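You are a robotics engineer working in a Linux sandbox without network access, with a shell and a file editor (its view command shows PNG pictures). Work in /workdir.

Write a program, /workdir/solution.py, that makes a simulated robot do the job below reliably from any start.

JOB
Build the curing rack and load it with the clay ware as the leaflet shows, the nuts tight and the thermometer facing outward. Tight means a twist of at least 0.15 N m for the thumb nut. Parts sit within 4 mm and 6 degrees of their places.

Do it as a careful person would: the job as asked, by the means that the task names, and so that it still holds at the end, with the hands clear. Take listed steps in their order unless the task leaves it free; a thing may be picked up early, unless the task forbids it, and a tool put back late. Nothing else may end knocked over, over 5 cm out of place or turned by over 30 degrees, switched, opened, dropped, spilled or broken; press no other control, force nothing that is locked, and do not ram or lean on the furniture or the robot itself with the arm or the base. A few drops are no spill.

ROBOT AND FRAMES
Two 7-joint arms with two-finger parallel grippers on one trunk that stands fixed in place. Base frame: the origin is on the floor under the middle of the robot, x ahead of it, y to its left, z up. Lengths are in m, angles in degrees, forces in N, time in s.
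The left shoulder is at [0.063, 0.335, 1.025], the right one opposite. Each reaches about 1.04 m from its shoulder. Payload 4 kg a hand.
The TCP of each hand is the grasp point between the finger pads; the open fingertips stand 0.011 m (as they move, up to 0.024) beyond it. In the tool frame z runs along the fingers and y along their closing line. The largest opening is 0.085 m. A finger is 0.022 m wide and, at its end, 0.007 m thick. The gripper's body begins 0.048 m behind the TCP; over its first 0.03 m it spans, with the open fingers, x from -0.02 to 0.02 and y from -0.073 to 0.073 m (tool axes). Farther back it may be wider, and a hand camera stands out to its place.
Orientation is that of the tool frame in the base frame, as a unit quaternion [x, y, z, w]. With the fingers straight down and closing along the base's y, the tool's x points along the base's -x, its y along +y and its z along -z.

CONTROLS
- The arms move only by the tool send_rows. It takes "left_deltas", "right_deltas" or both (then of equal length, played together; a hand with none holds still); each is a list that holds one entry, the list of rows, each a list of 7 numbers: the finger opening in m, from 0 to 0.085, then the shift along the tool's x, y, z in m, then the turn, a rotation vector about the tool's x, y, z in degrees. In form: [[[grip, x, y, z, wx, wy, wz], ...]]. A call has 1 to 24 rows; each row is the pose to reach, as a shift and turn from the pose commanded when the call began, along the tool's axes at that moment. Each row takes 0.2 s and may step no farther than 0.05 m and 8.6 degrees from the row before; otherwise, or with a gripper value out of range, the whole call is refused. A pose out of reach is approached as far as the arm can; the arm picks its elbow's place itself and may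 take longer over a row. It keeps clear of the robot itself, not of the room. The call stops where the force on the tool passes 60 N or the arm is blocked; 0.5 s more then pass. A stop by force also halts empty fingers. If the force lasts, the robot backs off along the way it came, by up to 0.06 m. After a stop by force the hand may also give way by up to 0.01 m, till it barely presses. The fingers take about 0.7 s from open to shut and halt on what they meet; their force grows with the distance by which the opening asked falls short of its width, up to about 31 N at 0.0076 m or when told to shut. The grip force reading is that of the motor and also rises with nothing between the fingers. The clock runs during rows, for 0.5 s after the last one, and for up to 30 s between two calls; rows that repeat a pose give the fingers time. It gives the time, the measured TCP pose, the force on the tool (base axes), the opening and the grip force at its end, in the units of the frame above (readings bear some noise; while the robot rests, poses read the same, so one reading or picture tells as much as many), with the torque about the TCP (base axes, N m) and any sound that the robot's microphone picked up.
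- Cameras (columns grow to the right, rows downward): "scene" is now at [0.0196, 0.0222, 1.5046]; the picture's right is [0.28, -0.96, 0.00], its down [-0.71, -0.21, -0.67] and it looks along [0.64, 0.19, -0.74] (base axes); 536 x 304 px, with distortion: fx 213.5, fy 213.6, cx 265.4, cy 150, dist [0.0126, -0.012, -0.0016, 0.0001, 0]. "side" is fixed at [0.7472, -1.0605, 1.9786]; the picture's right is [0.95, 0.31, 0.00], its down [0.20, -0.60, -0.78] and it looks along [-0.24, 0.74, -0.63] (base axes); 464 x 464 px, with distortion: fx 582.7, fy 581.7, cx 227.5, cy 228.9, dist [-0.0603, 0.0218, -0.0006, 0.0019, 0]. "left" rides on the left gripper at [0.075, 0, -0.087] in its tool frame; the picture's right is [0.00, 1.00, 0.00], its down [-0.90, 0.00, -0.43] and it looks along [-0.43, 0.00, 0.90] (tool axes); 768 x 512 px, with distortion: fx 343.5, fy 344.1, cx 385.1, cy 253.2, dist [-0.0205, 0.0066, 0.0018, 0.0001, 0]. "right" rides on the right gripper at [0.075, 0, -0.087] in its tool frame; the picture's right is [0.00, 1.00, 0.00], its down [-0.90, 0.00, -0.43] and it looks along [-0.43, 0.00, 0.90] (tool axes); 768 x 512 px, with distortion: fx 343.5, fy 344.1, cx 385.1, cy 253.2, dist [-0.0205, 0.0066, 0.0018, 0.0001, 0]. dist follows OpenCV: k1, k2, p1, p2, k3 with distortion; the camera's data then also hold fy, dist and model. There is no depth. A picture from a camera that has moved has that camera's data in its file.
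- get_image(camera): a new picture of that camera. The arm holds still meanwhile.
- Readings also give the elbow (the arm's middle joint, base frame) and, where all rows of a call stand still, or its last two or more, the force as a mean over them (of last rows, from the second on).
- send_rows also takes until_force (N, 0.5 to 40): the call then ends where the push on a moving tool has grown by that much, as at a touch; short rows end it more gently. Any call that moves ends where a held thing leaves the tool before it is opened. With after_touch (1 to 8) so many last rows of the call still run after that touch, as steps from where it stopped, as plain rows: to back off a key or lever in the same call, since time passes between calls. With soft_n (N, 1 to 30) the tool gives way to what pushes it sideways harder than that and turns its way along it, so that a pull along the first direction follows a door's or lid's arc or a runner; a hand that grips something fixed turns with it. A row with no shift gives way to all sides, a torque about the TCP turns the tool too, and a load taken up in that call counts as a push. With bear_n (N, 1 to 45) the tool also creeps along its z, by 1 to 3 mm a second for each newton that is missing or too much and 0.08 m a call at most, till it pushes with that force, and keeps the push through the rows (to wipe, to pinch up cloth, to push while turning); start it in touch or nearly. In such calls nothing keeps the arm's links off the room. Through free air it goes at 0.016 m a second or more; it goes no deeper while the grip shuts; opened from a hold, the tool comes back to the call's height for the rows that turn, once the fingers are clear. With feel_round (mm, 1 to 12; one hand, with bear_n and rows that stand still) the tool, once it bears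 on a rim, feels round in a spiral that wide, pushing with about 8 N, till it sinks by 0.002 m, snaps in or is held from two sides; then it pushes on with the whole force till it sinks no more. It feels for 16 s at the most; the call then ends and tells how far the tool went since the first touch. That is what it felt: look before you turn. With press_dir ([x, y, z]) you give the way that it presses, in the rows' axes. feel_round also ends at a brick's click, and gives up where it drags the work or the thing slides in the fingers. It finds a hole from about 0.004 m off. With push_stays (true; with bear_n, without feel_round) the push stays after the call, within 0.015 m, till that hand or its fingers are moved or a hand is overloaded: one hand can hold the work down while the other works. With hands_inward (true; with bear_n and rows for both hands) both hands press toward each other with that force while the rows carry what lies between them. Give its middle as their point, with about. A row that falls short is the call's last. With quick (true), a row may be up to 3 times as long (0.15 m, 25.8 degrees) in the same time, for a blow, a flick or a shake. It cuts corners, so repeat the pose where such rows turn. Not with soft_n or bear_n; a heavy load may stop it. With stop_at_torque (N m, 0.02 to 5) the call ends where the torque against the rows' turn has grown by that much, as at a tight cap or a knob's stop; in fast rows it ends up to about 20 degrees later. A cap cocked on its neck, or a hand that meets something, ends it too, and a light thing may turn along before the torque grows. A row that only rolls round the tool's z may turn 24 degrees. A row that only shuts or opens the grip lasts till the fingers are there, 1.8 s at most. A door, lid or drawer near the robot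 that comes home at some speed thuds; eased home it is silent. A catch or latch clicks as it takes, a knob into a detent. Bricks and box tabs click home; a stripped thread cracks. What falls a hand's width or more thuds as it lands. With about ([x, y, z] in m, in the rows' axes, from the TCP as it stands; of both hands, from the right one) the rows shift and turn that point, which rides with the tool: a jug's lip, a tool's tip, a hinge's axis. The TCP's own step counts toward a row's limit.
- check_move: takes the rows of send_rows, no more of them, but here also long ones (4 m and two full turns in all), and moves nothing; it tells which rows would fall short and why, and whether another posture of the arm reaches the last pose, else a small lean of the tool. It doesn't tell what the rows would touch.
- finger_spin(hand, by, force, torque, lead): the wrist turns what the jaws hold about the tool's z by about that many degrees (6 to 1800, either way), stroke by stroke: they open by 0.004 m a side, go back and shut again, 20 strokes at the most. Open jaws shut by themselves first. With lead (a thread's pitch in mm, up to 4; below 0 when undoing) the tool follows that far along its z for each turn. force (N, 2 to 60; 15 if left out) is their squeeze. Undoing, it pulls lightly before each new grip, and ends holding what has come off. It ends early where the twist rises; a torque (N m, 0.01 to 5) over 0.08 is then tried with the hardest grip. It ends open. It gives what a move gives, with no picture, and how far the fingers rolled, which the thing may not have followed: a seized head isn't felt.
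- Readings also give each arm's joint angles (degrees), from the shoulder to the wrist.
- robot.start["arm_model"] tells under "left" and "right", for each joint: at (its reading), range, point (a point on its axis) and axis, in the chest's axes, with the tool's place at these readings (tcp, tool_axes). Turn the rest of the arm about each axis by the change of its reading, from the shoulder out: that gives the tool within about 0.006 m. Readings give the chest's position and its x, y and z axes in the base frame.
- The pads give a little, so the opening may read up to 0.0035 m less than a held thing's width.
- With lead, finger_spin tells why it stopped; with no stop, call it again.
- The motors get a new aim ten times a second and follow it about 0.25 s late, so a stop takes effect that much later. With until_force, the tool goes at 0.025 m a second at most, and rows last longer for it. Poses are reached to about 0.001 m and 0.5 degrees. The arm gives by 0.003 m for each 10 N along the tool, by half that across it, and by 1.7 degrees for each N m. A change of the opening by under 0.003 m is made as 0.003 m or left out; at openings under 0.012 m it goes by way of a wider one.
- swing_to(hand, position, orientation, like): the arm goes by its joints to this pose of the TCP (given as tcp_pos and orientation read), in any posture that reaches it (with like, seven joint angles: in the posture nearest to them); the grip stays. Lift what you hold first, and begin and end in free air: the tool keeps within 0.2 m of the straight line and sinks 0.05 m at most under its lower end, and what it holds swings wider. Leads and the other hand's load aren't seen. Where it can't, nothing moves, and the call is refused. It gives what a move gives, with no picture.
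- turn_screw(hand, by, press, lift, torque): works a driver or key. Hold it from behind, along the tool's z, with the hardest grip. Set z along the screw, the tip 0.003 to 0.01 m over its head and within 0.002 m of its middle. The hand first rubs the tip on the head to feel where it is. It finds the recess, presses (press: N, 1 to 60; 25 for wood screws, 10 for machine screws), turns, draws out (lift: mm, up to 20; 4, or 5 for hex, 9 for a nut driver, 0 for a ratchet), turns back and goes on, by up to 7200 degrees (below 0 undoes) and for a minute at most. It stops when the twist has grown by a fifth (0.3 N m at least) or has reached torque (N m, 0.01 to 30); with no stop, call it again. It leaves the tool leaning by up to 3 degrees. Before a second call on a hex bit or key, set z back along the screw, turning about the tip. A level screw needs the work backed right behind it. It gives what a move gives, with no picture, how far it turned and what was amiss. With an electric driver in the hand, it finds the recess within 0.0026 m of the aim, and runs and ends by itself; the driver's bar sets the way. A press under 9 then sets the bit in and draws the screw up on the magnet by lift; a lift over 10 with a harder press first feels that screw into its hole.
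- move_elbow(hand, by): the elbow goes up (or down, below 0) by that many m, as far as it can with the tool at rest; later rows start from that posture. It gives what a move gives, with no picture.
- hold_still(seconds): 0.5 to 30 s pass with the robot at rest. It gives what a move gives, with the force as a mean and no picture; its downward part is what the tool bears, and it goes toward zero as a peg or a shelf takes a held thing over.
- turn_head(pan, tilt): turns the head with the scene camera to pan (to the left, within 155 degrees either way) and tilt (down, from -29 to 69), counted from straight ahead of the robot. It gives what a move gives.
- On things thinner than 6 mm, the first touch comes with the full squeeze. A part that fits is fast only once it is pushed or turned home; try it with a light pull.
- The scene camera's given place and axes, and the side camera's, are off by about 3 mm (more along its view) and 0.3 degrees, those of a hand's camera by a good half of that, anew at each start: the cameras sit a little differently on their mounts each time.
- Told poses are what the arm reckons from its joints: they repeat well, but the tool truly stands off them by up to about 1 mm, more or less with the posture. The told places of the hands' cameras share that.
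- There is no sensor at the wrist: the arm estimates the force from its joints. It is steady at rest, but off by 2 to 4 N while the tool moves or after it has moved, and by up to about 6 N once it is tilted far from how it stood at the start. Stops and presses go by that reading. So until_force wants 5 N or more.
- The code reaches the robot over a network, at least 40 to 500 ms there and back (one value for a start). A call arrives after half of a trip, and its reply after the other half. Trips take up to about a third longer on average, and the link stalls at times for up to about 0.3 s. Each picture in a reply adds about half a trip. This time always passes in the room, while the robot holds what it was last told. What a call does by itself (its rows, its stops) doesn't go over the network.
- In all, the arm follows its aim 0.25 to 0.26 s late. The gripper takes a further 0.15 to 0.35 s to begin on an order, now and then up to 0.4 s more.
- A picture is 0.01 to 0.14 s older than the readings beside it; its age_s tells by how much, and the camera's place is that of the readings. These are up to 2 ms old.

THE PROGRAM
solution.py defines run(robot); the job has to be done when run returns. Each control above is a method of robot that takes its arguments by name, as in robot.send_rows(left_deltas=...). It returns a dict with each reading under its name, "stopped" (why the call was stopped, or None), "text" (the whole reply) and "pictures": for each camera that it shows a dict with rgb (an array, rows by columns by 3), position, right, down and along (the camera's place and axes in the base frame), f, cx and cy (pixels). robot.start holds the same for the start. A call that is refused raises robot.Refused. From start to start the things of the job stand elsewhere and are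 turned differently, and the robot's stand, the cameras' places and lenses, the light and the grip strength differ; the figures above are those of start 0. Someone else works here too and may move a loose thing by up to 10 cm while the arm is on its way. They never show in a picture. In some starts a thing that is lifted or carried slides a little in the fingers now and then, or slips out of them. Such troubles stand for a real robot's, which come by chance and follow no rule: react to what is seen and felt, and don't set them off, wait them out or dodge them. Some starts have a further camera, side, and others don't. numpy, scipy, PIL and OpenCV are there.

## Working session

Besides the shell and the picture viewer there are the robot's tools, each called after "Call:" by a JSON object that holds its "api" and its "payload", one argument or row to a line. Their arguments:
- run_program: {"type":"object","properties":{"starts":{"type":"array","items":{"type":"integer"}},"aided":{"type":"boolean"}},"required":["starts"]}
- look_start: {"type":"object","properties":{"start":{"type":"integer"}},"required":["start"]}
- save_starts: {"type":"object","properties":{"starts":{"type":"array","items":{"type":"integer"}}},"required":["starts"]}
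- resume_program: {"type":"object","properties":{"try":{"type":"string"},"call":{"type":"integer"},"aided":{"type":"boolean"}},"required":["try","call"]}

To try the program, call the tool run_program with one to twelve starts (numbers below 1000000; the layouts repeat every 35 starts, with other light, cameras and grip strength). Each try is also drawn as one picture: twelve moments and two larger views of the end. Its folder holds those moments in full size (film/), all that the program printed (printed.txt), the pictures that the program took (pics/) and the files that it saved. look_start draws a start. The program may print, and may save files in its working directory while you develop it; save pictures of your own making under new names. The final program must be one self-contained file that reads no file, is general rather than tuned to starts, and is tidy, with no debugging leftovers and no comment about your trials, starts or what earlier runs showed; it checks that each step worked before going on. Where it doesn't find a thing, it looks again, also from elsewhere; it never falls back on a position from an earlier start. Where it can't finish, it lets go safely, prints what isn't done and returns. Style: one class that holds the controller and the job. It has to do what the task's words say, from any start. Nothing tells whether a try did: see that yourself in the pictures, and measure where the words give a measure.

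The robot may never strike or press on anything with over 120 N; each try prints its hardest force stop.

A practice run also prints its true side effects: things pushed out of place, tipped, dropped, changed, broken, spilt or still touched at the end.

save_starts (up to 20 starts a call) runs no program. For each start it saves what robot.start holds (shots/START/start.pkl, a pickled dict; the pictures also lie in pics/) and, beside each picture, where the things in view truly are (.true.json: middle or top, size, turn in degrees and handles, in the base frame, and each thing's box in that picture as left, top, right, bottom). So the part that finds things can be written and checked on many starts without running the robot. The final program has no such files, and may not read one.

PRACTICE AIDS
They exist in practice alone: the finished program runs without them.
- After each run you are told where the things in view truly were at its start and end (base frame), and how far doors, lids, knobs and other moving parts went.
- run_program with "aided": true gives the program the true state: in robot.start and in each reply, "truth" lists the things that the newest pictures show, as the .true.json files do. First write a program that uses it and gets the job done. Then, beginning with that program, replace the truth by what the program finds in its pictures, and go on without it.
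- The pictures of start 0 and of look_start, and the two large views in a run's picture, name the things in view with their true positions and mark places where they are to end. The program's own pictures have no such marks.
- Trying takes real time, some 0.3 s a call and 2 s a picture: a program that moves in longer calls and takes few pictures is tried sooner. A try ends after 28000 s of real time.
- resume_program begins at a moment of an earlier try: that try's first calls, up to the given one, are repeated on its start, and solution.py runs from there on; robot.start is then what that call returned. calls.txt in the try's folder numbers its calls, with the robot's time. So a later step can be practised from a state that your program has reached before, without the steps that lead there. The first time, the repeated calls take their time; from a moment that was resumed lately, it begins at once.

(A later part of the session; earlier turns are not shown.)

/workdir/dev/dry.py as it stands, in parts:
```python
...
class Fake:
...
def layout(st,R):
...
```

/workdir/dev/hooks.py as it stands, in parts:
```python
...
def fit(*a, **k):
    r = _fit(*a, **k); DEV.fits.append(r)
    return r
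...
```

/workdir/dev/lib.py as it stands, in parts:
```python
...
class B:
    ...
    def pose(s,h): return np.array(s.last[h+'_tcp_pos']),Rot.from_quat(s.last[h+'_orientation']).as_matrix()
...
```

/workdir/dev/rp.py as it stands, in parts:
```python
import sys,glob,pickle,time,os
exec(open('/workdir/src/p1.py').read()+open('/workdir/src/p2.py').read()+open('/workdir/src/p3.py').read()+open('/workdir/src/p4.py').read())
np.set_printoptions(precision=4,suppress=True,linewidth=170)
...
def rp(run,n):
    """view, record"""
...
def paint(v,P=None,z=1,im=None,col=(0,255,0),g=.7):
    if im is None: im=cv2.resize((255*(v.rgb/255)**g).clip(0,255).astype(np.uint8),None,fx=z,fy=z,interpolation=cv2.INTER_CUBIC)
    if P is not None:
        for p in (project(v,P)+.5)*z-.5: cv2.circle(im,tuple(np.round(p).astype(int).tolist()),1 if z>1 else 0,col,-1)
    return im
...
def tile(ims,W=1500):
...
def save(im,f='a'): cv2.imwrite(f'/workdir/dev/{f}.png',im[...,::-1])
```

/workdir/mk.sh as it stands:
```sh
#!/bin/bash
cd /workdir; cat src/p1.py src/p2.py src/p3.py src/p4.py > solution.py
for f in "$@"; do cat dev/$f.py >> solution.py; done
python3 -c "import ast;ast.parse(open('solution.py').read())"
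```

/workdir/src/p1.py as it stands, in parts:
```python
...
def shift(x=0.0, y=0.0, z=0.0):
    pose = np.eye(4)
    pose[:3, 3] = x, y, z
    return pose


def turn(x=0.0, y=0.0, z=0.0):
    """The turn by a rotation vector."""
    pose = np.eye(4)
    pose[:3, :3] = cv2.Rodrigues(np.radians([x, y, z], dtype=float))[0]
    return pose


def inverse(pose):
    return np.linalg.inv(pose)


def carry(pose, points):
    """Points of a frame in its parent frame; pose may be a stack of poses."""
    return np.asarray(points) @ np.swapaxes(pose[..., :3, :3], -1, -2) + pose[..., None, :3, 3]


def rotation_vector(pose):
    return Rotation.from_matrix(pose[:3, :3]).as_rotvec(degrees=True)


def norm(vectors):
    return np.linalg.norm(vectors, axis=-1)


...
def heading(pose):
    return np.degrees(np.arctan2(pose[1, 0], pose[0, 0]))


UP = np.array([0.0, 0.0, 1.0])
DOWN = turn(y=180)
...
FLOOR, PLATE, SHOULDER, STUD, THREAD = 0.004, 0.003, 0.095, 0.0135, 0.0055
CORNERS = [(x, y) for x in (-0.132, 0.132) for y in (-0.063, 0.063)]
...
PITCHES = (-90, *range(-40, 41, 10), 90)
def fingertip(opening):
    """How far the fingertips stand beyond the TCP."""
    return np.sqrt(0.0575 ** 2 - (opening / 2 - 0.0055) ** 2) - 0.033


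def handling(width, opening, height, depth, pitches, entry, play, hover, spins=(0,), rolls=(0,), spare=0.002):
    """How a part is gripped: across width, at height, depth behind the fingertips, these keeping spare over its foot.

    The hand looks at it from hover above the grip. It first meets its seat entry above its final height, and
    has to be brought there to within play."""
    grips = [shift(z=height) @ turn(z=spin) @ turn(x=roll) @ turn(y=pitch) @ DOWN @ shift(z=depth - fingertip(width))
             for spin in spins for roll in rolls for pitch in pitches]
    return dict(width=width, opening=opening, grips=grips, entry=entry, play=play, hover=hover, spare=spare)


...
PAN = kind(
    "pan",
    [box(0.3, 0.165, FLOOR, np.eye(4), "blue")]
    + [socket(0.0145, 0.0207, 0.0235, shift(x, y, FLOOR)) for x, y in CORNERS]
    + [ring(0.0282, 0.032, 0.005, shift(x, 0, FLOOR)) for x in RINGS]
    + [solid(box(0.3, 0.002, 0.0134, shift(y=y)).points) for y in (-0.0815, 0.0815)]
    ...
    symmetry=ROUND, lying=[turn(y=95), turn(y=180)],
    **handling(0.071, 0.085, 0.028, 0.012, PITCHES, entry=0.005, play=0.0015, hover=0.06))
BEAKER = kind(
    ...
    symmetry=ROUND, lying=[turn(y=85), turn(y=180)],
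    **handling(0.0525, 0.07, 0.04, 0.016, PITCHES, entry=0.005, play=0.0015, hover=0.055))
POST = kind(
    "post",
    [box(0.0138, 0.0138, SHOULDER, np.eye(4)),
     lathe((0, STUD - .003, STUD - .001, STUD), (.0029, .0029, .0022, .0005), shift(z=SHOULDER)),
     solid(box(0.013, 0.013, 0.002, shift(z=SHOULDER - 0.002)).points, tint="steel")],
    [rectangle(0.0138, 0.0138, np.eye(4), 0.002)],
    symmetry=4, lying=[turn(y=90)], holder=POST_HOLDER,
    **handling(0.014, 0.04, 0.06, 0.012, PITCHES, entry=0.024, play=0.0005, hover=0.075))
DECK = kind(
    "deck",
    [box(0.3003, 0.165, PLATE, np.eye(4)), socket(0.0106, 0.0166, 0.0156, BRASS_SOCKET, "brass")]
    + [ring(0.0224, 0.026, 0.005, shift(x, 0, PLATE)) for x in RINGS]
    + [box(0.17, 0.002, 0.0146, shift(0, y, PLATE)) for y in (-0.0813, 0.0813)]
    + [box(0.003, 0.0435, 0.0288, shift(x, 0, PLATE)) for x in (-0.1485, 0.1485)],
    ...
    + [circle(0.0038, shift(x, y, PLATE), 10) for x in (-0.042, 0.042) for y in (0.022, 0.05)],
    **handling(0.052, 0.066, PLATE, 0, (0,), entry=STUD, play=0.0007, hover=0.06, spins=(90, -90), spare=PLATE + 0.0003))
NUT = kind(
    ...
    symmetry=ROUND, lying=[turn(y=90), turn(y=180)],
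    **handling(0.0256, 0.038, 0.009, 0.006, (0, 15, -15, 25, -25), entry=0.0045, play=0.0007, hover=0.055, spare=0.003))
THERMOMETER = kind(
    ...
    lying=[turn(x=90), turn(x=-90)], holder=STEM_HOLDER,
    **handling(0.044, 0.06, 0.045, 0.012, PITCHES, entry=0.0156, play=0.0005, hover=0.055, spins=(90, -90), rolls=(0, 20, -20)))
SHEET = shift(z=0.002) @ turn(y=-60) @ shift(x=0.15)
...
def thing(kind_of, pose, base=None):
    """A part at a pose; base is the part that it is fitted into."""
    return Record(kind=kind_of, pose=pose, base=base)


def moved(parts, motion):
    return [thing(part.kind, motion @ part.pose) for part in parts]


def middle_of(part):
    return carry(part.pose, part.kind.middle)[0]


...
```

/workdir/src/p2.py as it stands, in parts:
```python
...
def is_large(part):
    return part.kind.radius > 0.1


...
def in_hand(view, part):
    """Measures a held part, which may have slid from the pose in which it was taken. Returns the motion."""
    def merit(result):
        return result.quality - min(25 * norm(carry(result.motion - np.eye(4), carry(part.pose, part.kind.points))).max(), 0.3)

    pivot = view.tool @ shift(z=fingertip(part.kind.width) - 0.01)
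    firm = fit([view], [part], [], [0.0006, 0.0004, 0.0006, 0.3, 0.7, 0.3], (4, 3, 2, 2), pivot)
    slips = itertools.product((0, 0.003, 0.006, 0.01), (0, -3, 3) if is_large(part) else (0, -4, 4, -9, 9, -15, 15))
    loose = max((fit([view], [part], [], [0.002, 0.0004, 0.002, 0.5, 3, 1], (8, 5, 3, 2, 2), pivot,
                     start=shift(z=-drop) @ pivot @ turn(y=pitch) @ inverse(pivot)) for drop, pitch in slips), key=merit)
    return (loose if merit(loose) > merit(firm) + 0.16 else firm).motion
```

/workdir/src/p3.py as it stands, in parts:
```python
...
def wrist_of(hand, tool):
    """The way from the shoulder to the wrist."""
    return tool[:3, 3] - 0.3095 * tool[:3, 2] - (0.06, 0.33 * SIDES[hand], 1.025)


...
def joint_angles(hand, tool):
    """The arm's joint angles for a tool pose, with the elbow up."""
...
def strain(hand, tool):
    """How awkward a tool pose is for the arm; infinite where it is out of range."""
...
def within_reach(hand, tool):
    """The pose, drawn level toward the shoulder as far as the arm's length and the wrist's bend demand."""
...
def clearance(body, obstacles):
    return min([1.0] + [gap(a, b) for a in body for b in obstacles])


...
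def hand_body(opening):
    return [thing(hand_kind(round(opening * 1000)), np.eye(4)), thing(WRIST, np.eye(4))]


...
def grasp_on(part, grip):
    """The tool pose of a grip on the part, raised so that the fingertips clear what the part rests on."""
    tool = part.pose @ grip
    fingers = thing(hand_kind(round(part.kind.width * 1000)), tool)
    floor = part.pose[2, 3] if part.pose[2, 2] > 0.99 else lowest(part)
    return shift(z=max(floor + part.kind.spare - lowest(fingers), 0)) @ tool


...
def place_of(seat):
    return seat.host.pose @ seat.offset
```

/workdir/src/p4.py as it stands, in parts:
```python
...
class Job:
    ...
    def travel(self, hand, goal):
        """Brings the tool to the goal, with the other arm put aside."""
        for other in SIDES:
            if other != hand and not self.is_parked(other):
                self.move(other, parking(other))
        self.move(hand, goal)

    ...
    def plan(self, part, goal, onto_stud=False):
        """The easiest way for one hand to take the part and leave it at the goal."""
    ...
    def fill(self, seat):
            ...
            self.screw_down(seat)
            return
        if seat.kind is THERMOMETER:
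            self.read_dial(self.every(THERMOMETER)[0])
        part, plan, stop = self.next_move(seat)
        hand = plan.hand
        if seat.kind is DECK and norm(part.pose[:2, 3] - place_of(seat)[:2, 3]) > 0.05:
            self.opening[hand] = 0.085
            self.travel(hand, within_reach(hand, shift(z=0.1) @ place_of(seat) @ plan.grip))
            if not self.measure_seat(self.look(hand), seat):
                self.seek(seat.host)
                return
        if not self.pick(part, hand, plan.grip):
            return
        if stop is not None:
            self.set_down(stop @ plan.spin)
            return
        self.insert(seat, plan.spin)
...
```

View /workdir/start0/pics/000_scene.png

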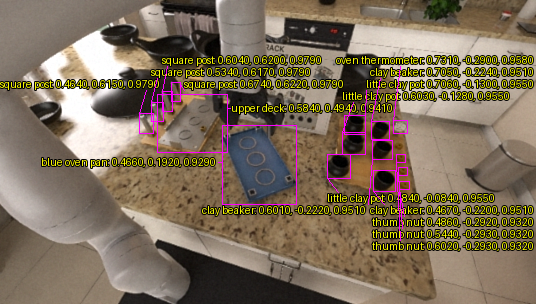

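```bash
cd /workdir; cp -r src src_v4; python3 - <<'E'
import re
p=open('src/p1.py').read()
p=p.replace('''def handling(width, opening, height, depth, pitches, entry, play, hover, spins=(0,), rolls=(0,), spare=0.002):
    """How a part is gripped: across width, at height, depth behind the fingertips, these keeping spare over its foot.

    The hand looks at it from hover above the grip. It first meets its seat entry above its final height, and
    has to be brought there to within play."""
    grips = [shift(z=height) @ turn(z=spin)''','''def handling(width, opening, point, depth, pitches, entry, play, hover, spins=(0,), rolls=(0,), spare=0.002):
    """How a part is gripped: across width, at a point depth behind the fingertips, these keeping spare over its foot.

    The hand looks at it from hover above the grip. It first meets its seat entry above its final height, and
    has to be brought there to within play."""
    grips = [shift(*point) @ turn(z=spin)''')
p=p.replace('handling(0.071, 0.085, 0.028,','handling(0.071, 0.085, 0.028 * UP,').replace('handling(0.0525, 0.07, 0.04,','handling(0.0525, 0.07, 0.04 * UP,')
p=p.replace('handling(0.014, 0.04, 0.06,','handling(0.014, 0.04, 0.06 * UP,').replace('handling(0.0256, 0.038, 0.009,','handling(0.0256, 0.038, 0.009 * UP,')
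p=p.replace('''handling(0.044, 0.06, 0.045, 0.012, PITCHES, entry=0.0156, play=0.0005, hover=0.055, spins=(90, -90), rolls=(0, 20, -20)))''','''handling(0.044, 0.06, 0.045 * UP, 0.012, PITCHES, entry=0.0156, play=0.0005, hover=0.055,
               spins=(90, -90), rolls=(0, 20, -20)))''')
p=p.replace('''handling(0.052, 0.066, PLATE, 0, (0,), entry=STUD, play=0.0007, hover=0.06, spins=(90, -90), spare=PLATE + 0.0003))''','''handling(0.0327, 0.05, (-0.04, -0.066, PLATE), 0, (0,), entry=STUD, play=0.0007, hover=0.07,
               spins=(0, 180), spare=PLATE + 0.0005))''')
open('src/p1.py','w').write(p)
p=open('src/p4.py').read()
p=p.replace('''            self.travel(hand, within_reach(hand, shift(z=0.1) @ place_of(seat) @ plan.grip))
''','''            above = shift(*-plan.grip[:2, 3], 0.11) @ plan.grip @ shift(x=0.05)
            self.travel(hand, within_reach(hand, place_of(seat) @ above))
''')
open('src/p4.py','w').write(p)
E
cd dev; export OMP_NUM_THREADS=1 OPENBLAS_NUM_THREADS=1; (python3 dry.py $(seq 0 17) > d1.txt 2>&1 &); python3 dry.py $(seq 18 34) > o1.txt 2>&1; sleep 20; cat d1.txt o1.txt | cut -c1-260
```

```text
0 potL0 potR10 potR20 pstL0 pstL0 pstL10 pstL20 decL0 nutR0 nutL0/180 nutR0 nutL0/180 nutR0/180 nutR0/180 beaL20 beaR20 beaR10 theR28 | t644 cpu4 span0.726 j7 140 room 13 post
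1 potR10 potR0 potR10 pstL20 pstL10 pstL10 pstL20 decL0 nutR0 nutL0/180 nutR0/180 nutR0/180 nutR0/180 beaR10 beaR10 beaR10 theR10 | t611 cpu4 span0.726 j7 140 room 14 pot
trying again: no hand can bring the deck to its seat
trying again: no hand can bring the deck to its seat
trying again: no hand can bring the deck to its seat
trying again: no hand can bring the deck to its seat
trying again: no hand can bring the deck to its seat
trying again: no hand can bring the deck to its seat
trying again: no hand can bring the deck to its seat
trying again: no hand can bring the deck to its seat
trying again: no hand can bring the deck to its seat
trying again: no hand can bring the deck to its seat
not done: a deck can't be fitted; still to be fitted: deck, nut, nut, nut, nut, beaker, beaker, beaker, thermometer
2 potL0 potL20 potR30 pstL10 pstL10 pstL10 pstL20 | t312 cpu2 span0.726 j7 120 room 15 pot
3 potR10 potR0 potR20 pstL20 pstL0 pstL10 pstL20 decL0 nutR0 nutL0/180 nutR0/180 nutR0/180 nutR0/180 beaR20 beaR10 beaR20 theR20 | t611 cpu4 span0.726 j7 140 room 12 nut
4 potR10 potR0 potR20 pstL10 pstL0 pstL10 pstL20 decL0 nutR0 nutL0/180 nutR0 nutL0/180 nutR0/180 nutR0/180 beaR20 beaR10 beaR10 theR20 | t649 cpu5 span0.726 j7 140 room 12 nut
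5 potL0 potL10 potR30 pstL10 pstL10 pstL10 pstL20 decL0 nutR0 nutL0/180 nutR0 nutL0/180 nutR0 nutL0/180 nutR0/180 beaL0 beaL30 beaR20 theR20 | t676 cpu5 span0.726 j7 140 room 13 beaker
6 potR10 potR0 potR20 pstL10 pstL10 pstL10 pstL20 decL0 nutR0 nutL0/180 nutR0/180 nutR0/180 nutR0/180 beaR20 beaR10 beaR10 theR20 | t609 cpu4 span0.729 j7 140 room 12 beaker
7 potR20 potR10 potR20 pstL20 pstL10 pstL10 pstL20 decL0 nutR0 nutL0/180 nutR0 nutL0/180 nutR0/180 nutR0/180 beaR20 beaR20 beaR10 theR20 | t635 cpu4 span0.726 j7 140 room 12 pot
8 potL10 potR10 potR20 pstL20 pstL10 pstL10 pstL20 decL0 nutR0 nutL0/180 nutR0 nutL0/180 nutR0/180 nutR0/180 beaL20 beaR20 beaR20 theR28 | t649 cpu4 span0.726 j7 140 room 14 thermometer
9 potL10 potR0 potR20 pstL10 pstL0 pstL10 pstL20 decL0 nutR0 nutL0/180 nutR0 nutL0/180 nutR0/180 nutR0/180 beaL20 beaR10 beaR10 theR22 | t645 cpu5 span0.726 j7 140 room 13 nut
10 potL10 potR10 potR10 pstL10 pstL0 pstL10 pstL20 decL0 nutR0 nutL0/180 nutR0 nutL0/180 nutR0 nutL0/180 nutR0/180 beaL20 beaR20 beaR20 theR20 | t680 cpu5 span0.726 j7 140 room 14 nut
11 potL10 potR20 potR10 pstL10 pstL10 pstL10 pstL20 decL0 nutR0 nutL0/180 nutR0 nutL0/180 nutR0 nutL0/180 nutR0/180 beaL20 beaR30 beaR20 theR22 | t680 cpu5 span0.726 j7 140 room 12 nut
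12 potR10 potR0 potR20 pstL20 pstL10 pstL10 pstL20 decL0 nutR0 nutL0/180 nutR0/180 nutR0/180 nutR0/180 beaR20 beaR10 beaR10 theR20 | t608 cpu4 span0.726 j7 140 room 14 nut
13 potR10 potR0 potR10 pstL20 pstL10 pstL10 pstL20 decL0 nutR0 nutL0/180 nutR0/180 nutR0/180 nutR0/180 beaR10 beaR10 beaR10 theR10 | t611 cpu4 span0.726 j7 140 room 10 nut
14 potR10 potR0 potR10 pstL20 pstL10 pstL10 pstL20 decL0 nutR0 nutL0/180 nutR0/180 nutR0/180 nutR0/180 beaR20 beaR10 beaR10 theR20 | t606 cpu4 span0.736 j7 120 room 9 wrist
15 potR10 potR0 potR10 pstL30 pstL10 pstL10 pstL20 decL0 nutR0 nutL0/180 nutR0/180 nutR0/180 nutR0/180 beaR20 beaR10 beaR10 theR20 | t608 cpu4 span0.726 j7 120 room 12 wrist
16 potL10 potR10 potR20 pstL10 pstL0 pstL10 pstL20 decL0 nutR0 nutL0/180 nutR0 nutL0/180 nutR0 nutL0/180 nutR0/180 beaL20 beaR20 beaR20 theR20 | t675 cpu5 span0.726 j7 140 room 14 nut
17 potL10 potR10 potR20 pstL10 pstL0 pstL10 pstL20 decL0 nutR0 nutL0/180 nutR0 nutL0/180 nutR0/180 nutR0/180 beaL0 beaR20 beaR10 theR28 | t646 cpu5 span0.726 j7 140 room 13 nut
18 potR0 potR0 potR10 pstL20 pstL10 pstL10 pstL20 decL0 nutR15/150 nutR0/180 nutR0/180 nutR0/180 beaR10 beaR0 beaR10 theR10 | t606 cpu4 span0.726 j7 140 room 15 pot
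19 potR20 potR10 potR20 pstL30 pstL10 pstL10 pstL20 decL0 nutR0 nutL0/180 nutR15/150 nutR0 nutL0/180 nutR0/180 beaR20 beaR20 beaR20 theR20 | t665 cpu5 span0.729 j7 140 room 12 nut
20 potR10 potR10 potR20 pstL30 pstL20 pstL10 pstL20 decL0 nutR0 nutL0/180 nutR15/150 nutR0/180 nutR0/180 beaR10 beaR10 beaR20 theR20 | t635 cpu4 span0.732 j7 93 room 13 nut
21 potL0 potR20 potR20 pstL10 pstL10 pstL10 pstL20 decL0 nutR0 nutL0/180 nutR0 nutL0/180 nutR0 nutL0/180 nutR0/180 beaL20 beaR20 beaR20 theR22 | t676 cpu5 span0.726 j7 140 room 13 pot
22 potR20 potR10 potR0 pstL20 pstL10 pstL10 pstL20 decL0 nutR0 nutL0/180 nutR25/140 nutR0/180 nutR0/180 beaR20 beaR20 beaR20 theR20 | t638 cpu4 span0.731 j7 120 room 14 pot
23 potR0 potR0 potR10 pstL10 pstL10 pstL10 pstL10 decL0 nutR0/180 nutR0/180 nutR0/180 nutR0/180 beaR10 beaR10 beaR10 theR20 | t581 cpu4 span0.736 j7 140 room 13 pot
24 potR10 potR0 potR20 pstL20 pstL0 pstL10 pstL20 decL0 nutR0 nutL0/180 nutR0/180 nutR0/180 nutR0/180 beaR10 beaR0 beaR10 theR20 | t612 cpu4 span0.726 j7 140 room 14 beaker
25 potR0 potR0 potR10 pstL10 pstL10 pstL10 pstL10 decL0 nutR0/180 nutR0/180 nutR0/180 nutR0/180 beaR10 beaR0 beaR10 theR20 | t589 cpu3 span0.729 j7 140 room 9 wrist
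26 potR10 potR0 potR10 pstL20 pstL0 pstL10 pstL20 decL0 nutR0 nutL0/180 nutR0/180 nutR0/180 nutR0/180 beaR20 beaR10 beaR10 theR20 | t605 cpu4 span0.732 j7 140 room 13 pot
27 potR10 potR0 potR20 pstL20 pstL10 pstL10 pstL20 decL0 nutR0 nutL15/180 nutR0/180 nutR0/180 nutR0/180 beaR10 beaR10 beaR10 theR20 | t661 cpu5 span0.726 j7 140 room 13 pot
28 potR10 potR0 potR10 pstL20 pstL10 pstL10 pstL20 decL0 nutR0 nutL0/180 nutR0/180 nutR0/180 nutR0/180 beaR20 beaR10 beaR20 theR20 | t608 cpu4 span0.726 j7 140 room 14 pot
29 potL10 potR10 potR20 pstL10 pstL10 pstL10 pstL20 decL0 nutR0 nutL0/180 nutR0 nutL0/180 nutR0/180 nutR0/180 beaR20 beaR10 beaR10 theR20 | t646 cpu5 span0.726 j7 140 room 14 pot
30 potR10 potR0 potR20 pstL30 pstL20 pstL10 pstL10 decL0 nutR0 nutL0/180 nutR0/180 nutR0/180 nutR0/180 beaR10 beaR10 beaR10 theR20 | t613 cpu4 span0.726 j7 140 room 13 beaker
31 potR20 potR10 potR20 pstL30 pstL10 pstL20 pstL20 decL0 nutR0 nutL0/180 nutR0 nutL0/180 nutR0/180 nutR0/180 beaR30 beaR20 beaR20 theR30 | t642 cpu4 span0.732 j7 91 room 11 pot
32 potL0 potR10 potR10 pstL10 pstL0 pstL10 pstL20 decL0 nutR0 nutL0/180 nutR0 nutL0/180 nutR0/180 nutR0/180 beaL20 beaR20 beaR10 theR22 | t648 cpu5 span0.726 j7 140 room 10 pot
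33 potR10 potR10 potR10 pstL10 pstL10 pstL10 pstL10 decL0 nutR0 nutL0/180 nutR0 nutL0/180 nutR0/180 nutR0/180 beaR10 beaR10 beaR10 theR10 | t634 cpu5 span0.726 j7 140 room 13 deck
34 potR10 potR10 potR20 pstL20 pstL10 pstL10 pstL20 decL0 nutR0 nutL0/180 nutR0/180 nutR0/180 nutR0/180 beaR20 beaR10 beaR10 theR20 | t605 cpu4 span0.733 j7 140 room 14 nut
```

```bash
cd /workdir/dev; export OMP_NUM_THREADS=1 OPENBLAS_NUM_THREADS=1; cat > q1.py <<'E'
import sys; sys.argv=sys.argv[:1]
exec(open('dry.py').read())
for st in range(35):
    R=Fake(st); LL=layout(st,R); pan=[p for p in LL if p.kind is PAN][0]; deck=[p for p in LL if p.kind is DECK][0]
    f0=0 if pan.pose[:3, 1] @ wrist_of("right", pan.pose @ DOWN) > 0 else 180
    out=[]
    for f in (f0,180-f0):
        goal=pan.pose@shift(z=FLOOR+SHOULDER)@turn(z=f)
        for g in DECK.grips:
            a,b=deck.pose@g,goal@g
            out.append(f"{max(strain('left',a),strain('left',shift(z=.07)@a)):.1f}/{max(strain('left',b),strain('left',shift(z=.07)@b)):.1f}({norm(wrist_of('left',shift(z=.07)@b)):.2f},{joint_angles('left',shift(z=.07)@b)[5]:.0f},{joint_angles('left',b)[6]:.0f})")
    print(st,deck.pose[:2,3].round(2),round(heading(deck.pose)),pan.pose[:2,3].round(2),round(heading(pan.pose@turn(z=f0))),*out)
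E
python3 q1.py
```

```text
0 [0.58 0.49] 2 [0.47 0.19] 40 inf/0.2(0.61,91,113) 0.0/0.0(0.61,91,-67) inf/0.0(0.56,87,-49) 0.0/0.5(0.56,87,131)
1 [0.61 0.41] 0 [0.49 0.05] -61 inf/0.9(0.60,89,-157) 0.0/0.0(0.60,89,23) inf/0.6(0.70,105,32) 0.0/1.4(0.70,105,-148)
2 [0.6 0.5] 2 [0.51 0.23] -88 inf/0.2(0.56,87,-101) 0.0/0.1(0.56,87,79) inf/0.2(0.67,98,73) 0.0/0.3(0.67,98,-107)
3 [0.6  0.34] 0 [0.47 0.04] -91 inf/0.4(0.58,88,-125) 0.0/0.0(0.58,88,55) inf/0.6(0.70,104,56) 0.0/0.9(0.70,104,-124)
4 [0.6 0.4] 2 [0.46 0.06] 40 inf/0.3(0.67,98,100) 0.0/0.2(0.67,98,-80) inf/0.0(0.59,89,-66) 0.0/0.3(0.59,89,114)
5 [0.59 0.5 ] 0 [0.49 0.25] -6 inf/inf(0.57,87,166) 0.0/0.0(0.57,87,-14) inf/0.0(0.62,91,4) 0.0/inf(0.62,91,-176)
6 [0.59 0.4 ] 0 [0.46 0.1 ] -6 inf/0.7(0.60,90,147) 0.0/0.0(0.60,90,-33) inf/0.0(0.62,91,-14) 0.0/inf(0.62,91,166)
7 [0.6 0.4] -2 [0.54 0.09] -84 inf/0.4(0.60,90,-123) 0.0/0.0(0.60,90,57) inf/inf(0.73,114,57) 0.0/inf(0.73,114,-123)
8 [0.61 0.39] 0 [0.55 0.12] -93 inf/0.2(0.60,90,-109) 0.0/0.0(0.60,90,71) inf/inf(0.73,112,68) 0.0/inf(0.73,112,-112)
9 [0.61 0.44] 0 [0.48 0.09] -132 inf/0.0(0.58,88,-71) 0.0/0.2(0.58,88,109) inf/0.3(0.67,98,96) 0.0/0.2(0.67,98,-84)
10 [0.6  0.45] 2 [0.47 0.17] -70 inf/0.5(0.54,86,-133) 0.0/0.0(0.54,86,47) inf/0.0(0.65,95,51) 0.0/0.4(0.65,95,-129)
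11 [0.62 0.46] -1 [0.55 0.16] -90 inf/0.2(0.59,89,-107) 0.0/0.0(0.59,89,73) inf/0.9(0.71,107,69) 0.0/1.1(0.71,107,-111)
12 [0.62 0.4 ] 1 [0.5  0.07] -67 inf/0.7(0.59,89,-148) 0.0/0.0(0.59,89,32) inf/0.6(0.70,104,39) 0.0/1.2(0.70,104,-141)
13 [0.61 0.34] 0 [0.48 0.05] -67 inf/0.8(0.59,89,-151) 0.0/0.0(0.59,89,29) inf/0.6(0.70,105,37) 0.0/1.3(0.70,105,-143)
14 [0.62 0.3 ] 2 [0.54 0.01] -96 inf/0.3(0.63,93,-117) 0.0/0.0(0.63,93,63) inf/inf(0.76,121,62) 0.0/inf(0.76,121,-118)
15 [0.61 0.29] 0 [0.53 0.01] -78 inf/0.6(0.63,93,-139) 0.0/0.0(0.63,93,41) inf/inf(0.75,122,45) 0.0/inf(0.75,122,-135)
16 [0.6  0.44] 1 [0.51 0.16] -73 inf/0.4(0.57,87,-130) 0.0/0.0(0.57,87,50) inf/0.3(0.68,100,53) 0.0/0.7(0.68,100,-127)
17 [0.61 0.45] -1 [0.5  0.16] -89 inf/0.2(0.55,87,-110) 0.0/0.0(0.55,87,70) inf/0.2(0.67,98,67) 0.0/0.4(0.67,98,-113)
18 [0.61 0.35] 3 [ 0.48 -0.04] 11 inf/1.1(0.71,106,120) 0.0/0.8(0.71,106,-60) inf/0.1(0.66,97,-45) 0.0/0.6(0.66,97,135)
19 [0.62 0.35] -2 [0.56 0.06] -76 inf/0.5(0.64,93,-134) 0.0/0.0(0.64,93,46) inf/inf(0.76,121,49) 0.0/inf(0.76,121,-131)
20 [0.66 0.3 ] -2 [0.55 0.  ] -61 inf/1.0(0.66,96,-157) 0.0/0.0(0.66,96,23) inf/inf(0.76,121,31) 0.0/inf(0.76,121,-149)
21 [0.58 0.5 ] -2 [0.51 0.18] -83 inf/0.3(0.56,87,-115) 0.0/0.0(0.56,87,65) inf/0.3(0.68,99,63) 0.0/0.5(0.68,99,-117)
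22 [0.64 0.3 ] 0 [0.52 0.09] -9 inf/0.8(0.65,95,153) 0.0/0.0(0.65,95,-27) inf/0.2(0.67,98,-11) 0.0/inf(0.67,98,169)
23 [0.58 0.4 ] -2 [0.47 0.05] -43 inf/inf(0.60,90,-179) 0.0/0.0(0.60,90,1) inf/0.2(0.68,99,15) 0.0/inf(0.68,99,-165)
24 [0.61 0.39] 0 [0.47 0.03] -89 inf/0.4(0.59,88,-128) 0.0/0.0(0.59,88,52) inf/0.7(0.71,106,54) 0.0/1.1(0.71,106,-126)
25 [0.59 0.3 ] -2 [ 0.46 -0.05] -136 inf/0.1(0.63,93,-82) 0.0/0.1(0.63,93,98) inf/inf(0.74,123,89) 0.0/inf(0.74,123,-91)
26 [0.61 0.39] 0 [0.5  0.07] -84 inf/0.4(0.59,89,-128) 0.0/0.0(0.59,89,52) inf/0.8(0.71,107,54) 0.0/1.2(0.71,107,-126)
27 [0.46 0.34] 90 [ 0.49 -0.01] -2 0.1/0.8(0.68,100,136) 0.1/0.3(0.68,100,-44) 0.1/0.2(0.67,98,-28) 0.1/1.0(0.67,98,152)
28 [0.61 0.3 ] 3 [0.51 0.01] -93 inf/0.3(0.62,91,-123) 0.0/0.0(0.62,91,57) inf/inf(0.74,122,57) 0.0/inf(0.74,122,-123)
29 [0.6  0.45] 2 [0.47 0.11] 2 inf/0.6(0.62,91,141) 0.0/0.0(0.62,91,-39) inf/0.0(0.62,91,-21) 0.0/1.0(0.62,91,159)
30 [0.58 0.3 ] -3 [ 0.54 -0.03] -83 inf/0.6(0.66,96,-136) 0.0/0.1(0.66,96,44) inf/inf(0.79,120,48) 0.0/inf(0.79,120,-132)
31 [0.66 0.34] 0 [0.59 0.02] -98 inf/0.3(0.67,97,-111) 0.0/0.1(0.67,97,69) inf/inf(0.79,120,67) 0.0/inf(0.79,120,-113)
32 [0.59 0.46] 0 [0.52 0.14] -93 inf/0.2(0.58,88,-108) 0.0/0.0(0.58,88,72) inf/0.6(0.70,103,69) 0.0/0.8(0.70,103,-111)
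33 [0.59 0.4 ] 2 [0.46 0.11] -40 inf/inf(0.57,87,-176) 0.0/0.0(0.57,87,4) inf/0.0(0.65,95,18) 0.0/inf(0.65,95,-162)
34 [0.6  0.39] 0 [0.5  0.08] -64 inf/0.8(0.59,89,-150) 0.0/0.0(0.59,89,30) inf/0.6(0.70,104,37) 0.0/1.2(0.70,104,-143)
```

```bash
cd /workdir/dev; export OMP_NUM_THREADS=1 OPENBLAS_NUM_THREADS=1; cat > q1.py <<'E'
import sys; sys.argv=sys.argv[:1]
exec(open('dry.py').read())
for st in range(35):
    R=Fake(st); LL=layout(st,R); pan=[p for p in LL if p.kind is PAN][0]; deck=[p for p in LL if p.kind is DECK][0]
    obs=[p for p in LL if p.kind is not DECK and p.kind is not POST]+[thing(POST,pan.pose@shift(x,y,FLOOR)) for x,y in CORNERS]
    out=[]
    for pitch in (0,-10,10,-20,20):
        g=shift(-.04,-.066,PLATE)@turn(z=180)@turn(y=pitch)@DOWN@shift(z=-fingertip(.0327))
        T=grasp_on(deck,g); b=moved(hand_body(.05),T)
        out.append(f"{pitch}: {clearance(b[:1],obs)*1000:.0f} {clearance(b[1:],obs)*1000:.0f} |")
    if clearance(moved(hand_body(.05),grasp_on(deck,DECK.grips[1])),obs)<.02: print(st,*out)
E
python3 q1.py; python3 - <<'E'
from rp import *
ims=[]
for n in (2,3,4,8):
    v,d=rp('027_start2',n); ims.append(paint(v))
save(tile(ims,1600))
E
```

```text
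2 0: 1 28 | -10: 1 28 | 10: 2 31 | -20: 2 26 | 20: 3 37 |
8 0: 17 38 | -10: 7 22 | 10: 14 36 | -20: 5 12 | 20: 14 36 |
15 0: 3 32 | -10: 1 22 | 10: 3 27 | -20: 6 12 | 20: 4 33 |
16 0: 13 43 | -10: 23 25 | 10: 6 36 | -20: 25 19 | 20: 4 23 |
17 0: 19 45 | -10: 20 26 | 10: 20 25 | -20: 21 23 | 20: 21 50 |
19 0: 14 40 | -10: 14 43 | 10: 15 25 | -20: 14 35 | 20: 20 50 |
```

View /workdir/dev/a.png

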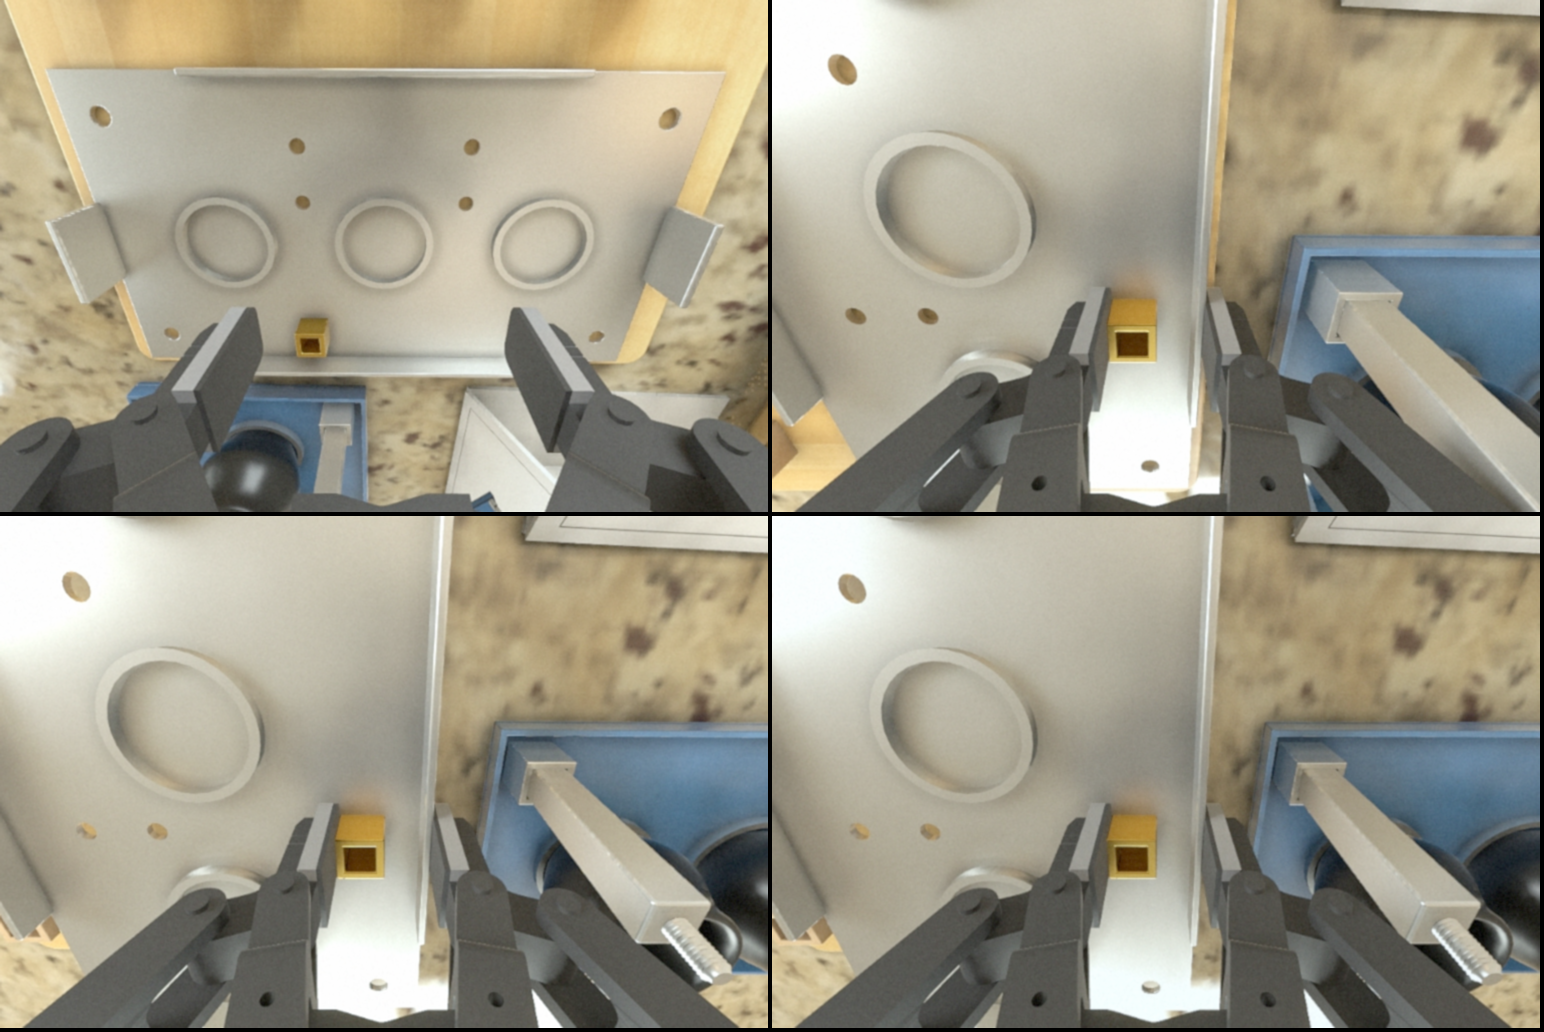

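```bash
cd /workdir; sed -i 's/handling(0.0327, 0.05, (-0.04, -0.066, PLATE), 0, (0,), entry=STUD/handling(0.0327, 0.043, (-0.04, -0.066, PLATE), 0, (0, 20, -20), entry=STUD/' src/p1.py; cd dev; export OMP_NUM_THREADS=1 OPENBLAS_NUM_THREADS=1; sed -i 's/hand_body(.05)/hand_body(.043)/g; s/DECK.grips\[1\]/DECK.grips[3]/' q1.py; python3 q1.py; python3 dry.py 2 15 8 16 | cut -c1-200; cat > q2.py <<'E'
from rp import *
for n in (3,4,5,6,7,8):
    v,d=rp('027_start2',n)
    T=v.tool; g=shift(-0.038,-0.066,PLATE)@turn(z=180)@shift(z=.0005)@DOWN@shift(z=-fingertip(.0327))
    p=thing(DECK,T@inverse(g)); t=[q for q in d.true if q.kind is DECK][0].t
    def sh(m):
        q=thing(DECK,m@p.pose); z=carry(q.pose,DECK.points)[:,2]
        return f"e{((middle_of(q)-t['centre'])*1000).round(1)} r{rotation_vector(inverse(p.pose)@q.pose).round(2)} z{z.min():.4f} {z.max():.4f}"
    print(n,t['tilt'],t['foot_top_z'],t['yaw'],'nominal',sh(np.eye(4)),round(heading(p.pose),1))
    print('    now',sh(in_hand(v,p)))
    pivot = v.tool @ shift(z=fingertip(DECK.width) - 0.01)
    for fr in ([0.001,0.0005,0.001,1,1,.5],[0.002,0.0005,0.002,2,2,1]):
        r=fit([v],[p],[],fr,(12,8,5,3,2,2),pivot); print('    ',sh(r.motion),round(r.quality,2))
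E
python3 q2.py
```

```text
2 0: 3 28 | -10: 3 28 | 10: 3 31 | -20: 3 26 | 20: 5 37 |
8 0: 20 38 | -10: 7 22 | 10: 18 36 | -20: 6 12 | 20: 18 36 |
15 0: 4 32 | -10: 4 22 | 10: 5 27 | -20: 7 12 | 20: 6 33 |
16 0: 13 43 | -10: 26 25 | 10: 7 36 | -20: 28 19 | 20: 6 23 |
19 0: 15 40 | -10: 15 43 | 10: 17 25 | -20: 16 35 | 20: 20 50 |
2 potL0 potL20 potR30 pstL10 pstL10 pstL10 pstL20 decL0 nutR0 nutL0/180 nutR0 nutL0/180 nutR0 nutL0/180 nutR0/180 beaL20 beaR30 beaR20 theR28 | t684 cpu5 span0.726 j7 140 room 13 nut
15 potR10 potR0 potR10 pstL30 pstL10 pstL10 pstL20 decL0 nutR0 nutL0/180 nutR0/180 nutR0/180 nutR0/180 beaR20 beaR10 beaR10 theR20 | t608 cpu4 span0.726 j7 120 room 12 wrist
8 potL10 potR10 potR20 pstL20 pstL10 pstL10 pstL20 decL0 nutR0 nutL0/180 nutR0 nutL0/180 nutR0/180 nutR0/180 beaL20 beaR20 beaR20 theR28 | t649 cpu4 span0.726 j7 140 room 14 thermometer
16 potL10 potR10 potR20 pstL10 pstL0 pstL10 pstL20 decL0 nutR0 nutL0/180 nutR0 nutL0/180 nutR0 nutL0/180 nutR0/180 beaL20 beaR20 beaR20 theR20 | t675 cpu5 span0.726 j7 140 room 14 nut
3 0 [0.925, 0.957] 2.0 nominal e[1.5 0.6 0.7] r[ 0.  0. -0.] z0.9253 0.9579 2.2
    now e[ 0.3  0.5 -0.3] r[-0.21  0.   -0.01] z0.9246 0.9568
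     e[ 0.2  0.5 -0.4] r[-0.21 -0.01 -0.03] z0.9245 0.9568 2.12
     e[ 0.2  0.5 -0.4] r[-0.2  -0.02 -0.04] z0.9245 0.9568 2.12
4 1 [0.954, 0.994] 2.0 nominal e[ 1.7 -0.3  1.8] r[-0.  0.  0.] z0.9592 0.9922 2.3
    now e[ 0.5 -0.2 -0.4] r[-0.71  0.82  0.07] z0.9538 0.9924
     e[ 0.5 -0.2 -0.4] r[-0.76  0.81  0.07] z0.9537 0.9924 2.09
     e[ 0.5 -0.2 -0.5] r[-0.75  0.81  0.06] z0.9537 0.9924 2.09
5 1 [0.954, 0.994] 2.0 nominal e[ 1.7 -0.3  1.7] r[ 0. -0.  0.] z0.9591 0.9922 2.3
    now e[ 0.5 -0.2 -0.6] r[-0.69  0.88  0.09] z0.9535 0.9924
     e[ 0.5 -0.2 -0.6] r[-0.74  0.86  0.07] z0.9534 0.9923 2.09
     e[ 0.5 -0.2 -0.6] r[-0.73  0.86  0.07] z0.9534 0.9924 2.09
6 2 [0.952, 0.994] 3.0 nominal e[ 2.4 -0.8  2.7] r[ 0. -0. -0.] z0.9596 0.9917 2.3
    now e[ 1.  -0.6 -0.1] r[-0.73  1.25  0.14] z0.9524 0.9925
     e[ 1.1 -0.6 -0.1] r[-0.8   1.25  0.14] z0.9524 0.9925 2.11
     e[ 1.  -0.6 -0.1] r[-0.79  1.25  0.14] z0.9524 0.9925 2.11
7 2 [0.953, 0.995] 2.0 nominal e[1.8 0.1 2.4] r[-0.  0. -0.] z0.9602 0.9924 2.2
    now e[ 0.5  0.  -0. ] r[-0.54  0.67 -0.05] z0.9558 0.9917
     e[ 0.5  0.3 -0.5] r[-0.89  1.39  0.18] z0.9530 0.9933 2.1
     e[ 0.5  0.3 -0.5] r[-0.88  1.4   0.18] z0.9530 0.9933 2.1
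8 2 [0.951, 0.995] 2.0 nominal e[1.4 0.2 2.3] r[-0.  0.  0.] z0.9586 0.9917 2.1
    now e[-0.1  0.4 -0.7] r[-0.8   1.53  0.14] z0.9504 0.9929
     e[-0.   0.4 -0.7] r[-0.88  1.53  0.16] z0.9504 0.9930 2.08
     e[-0.   0.4 -0.7] r[-0.87  1.53  0.16] z0.9504 0.9930 2.09
```

```bash
cd /workdir; python3 - <<'E'
p=open('src/p2.py').read()
p=p.replace("return (loose if merit(loose) > merit(firm) + 0.16 else firm).motion","return (loose if is_large(part) or merit(loose) > merit(firm) + 0.16 else firm).motion")
open('src/p2.py','w').write(p)
E
cd dev; export OMP_NUM_THREADS=1; python3 q2.py | grep now; cd ..; ./mk.sh hooks
```

```text
    now e[ 0.2  0.5 -0.4] r[-0.17 -0.02 -0.05] z0.9244 0.9568
    now e[ 0.5 -0.2 -0.5] r[-0.68  0.81  0.03] z0.9538 0.9923
    now e[ 0.5 -0.2 -0.7] r[-0.69  0.87  0.07] z0.9535 0.9923
    now e[ 1.  -0.6 -0.1] r[-0.73  1.25  0.14] z0.9524 0.9925
    now e[ 0.5  0.3 -0.5] r[-0.84  1.4   0.19] z0.9530 0.9933
    now e[-0.1  0.4 -0.7] r[-0.8   1.53  0.14] z0.9504 0.9929
```

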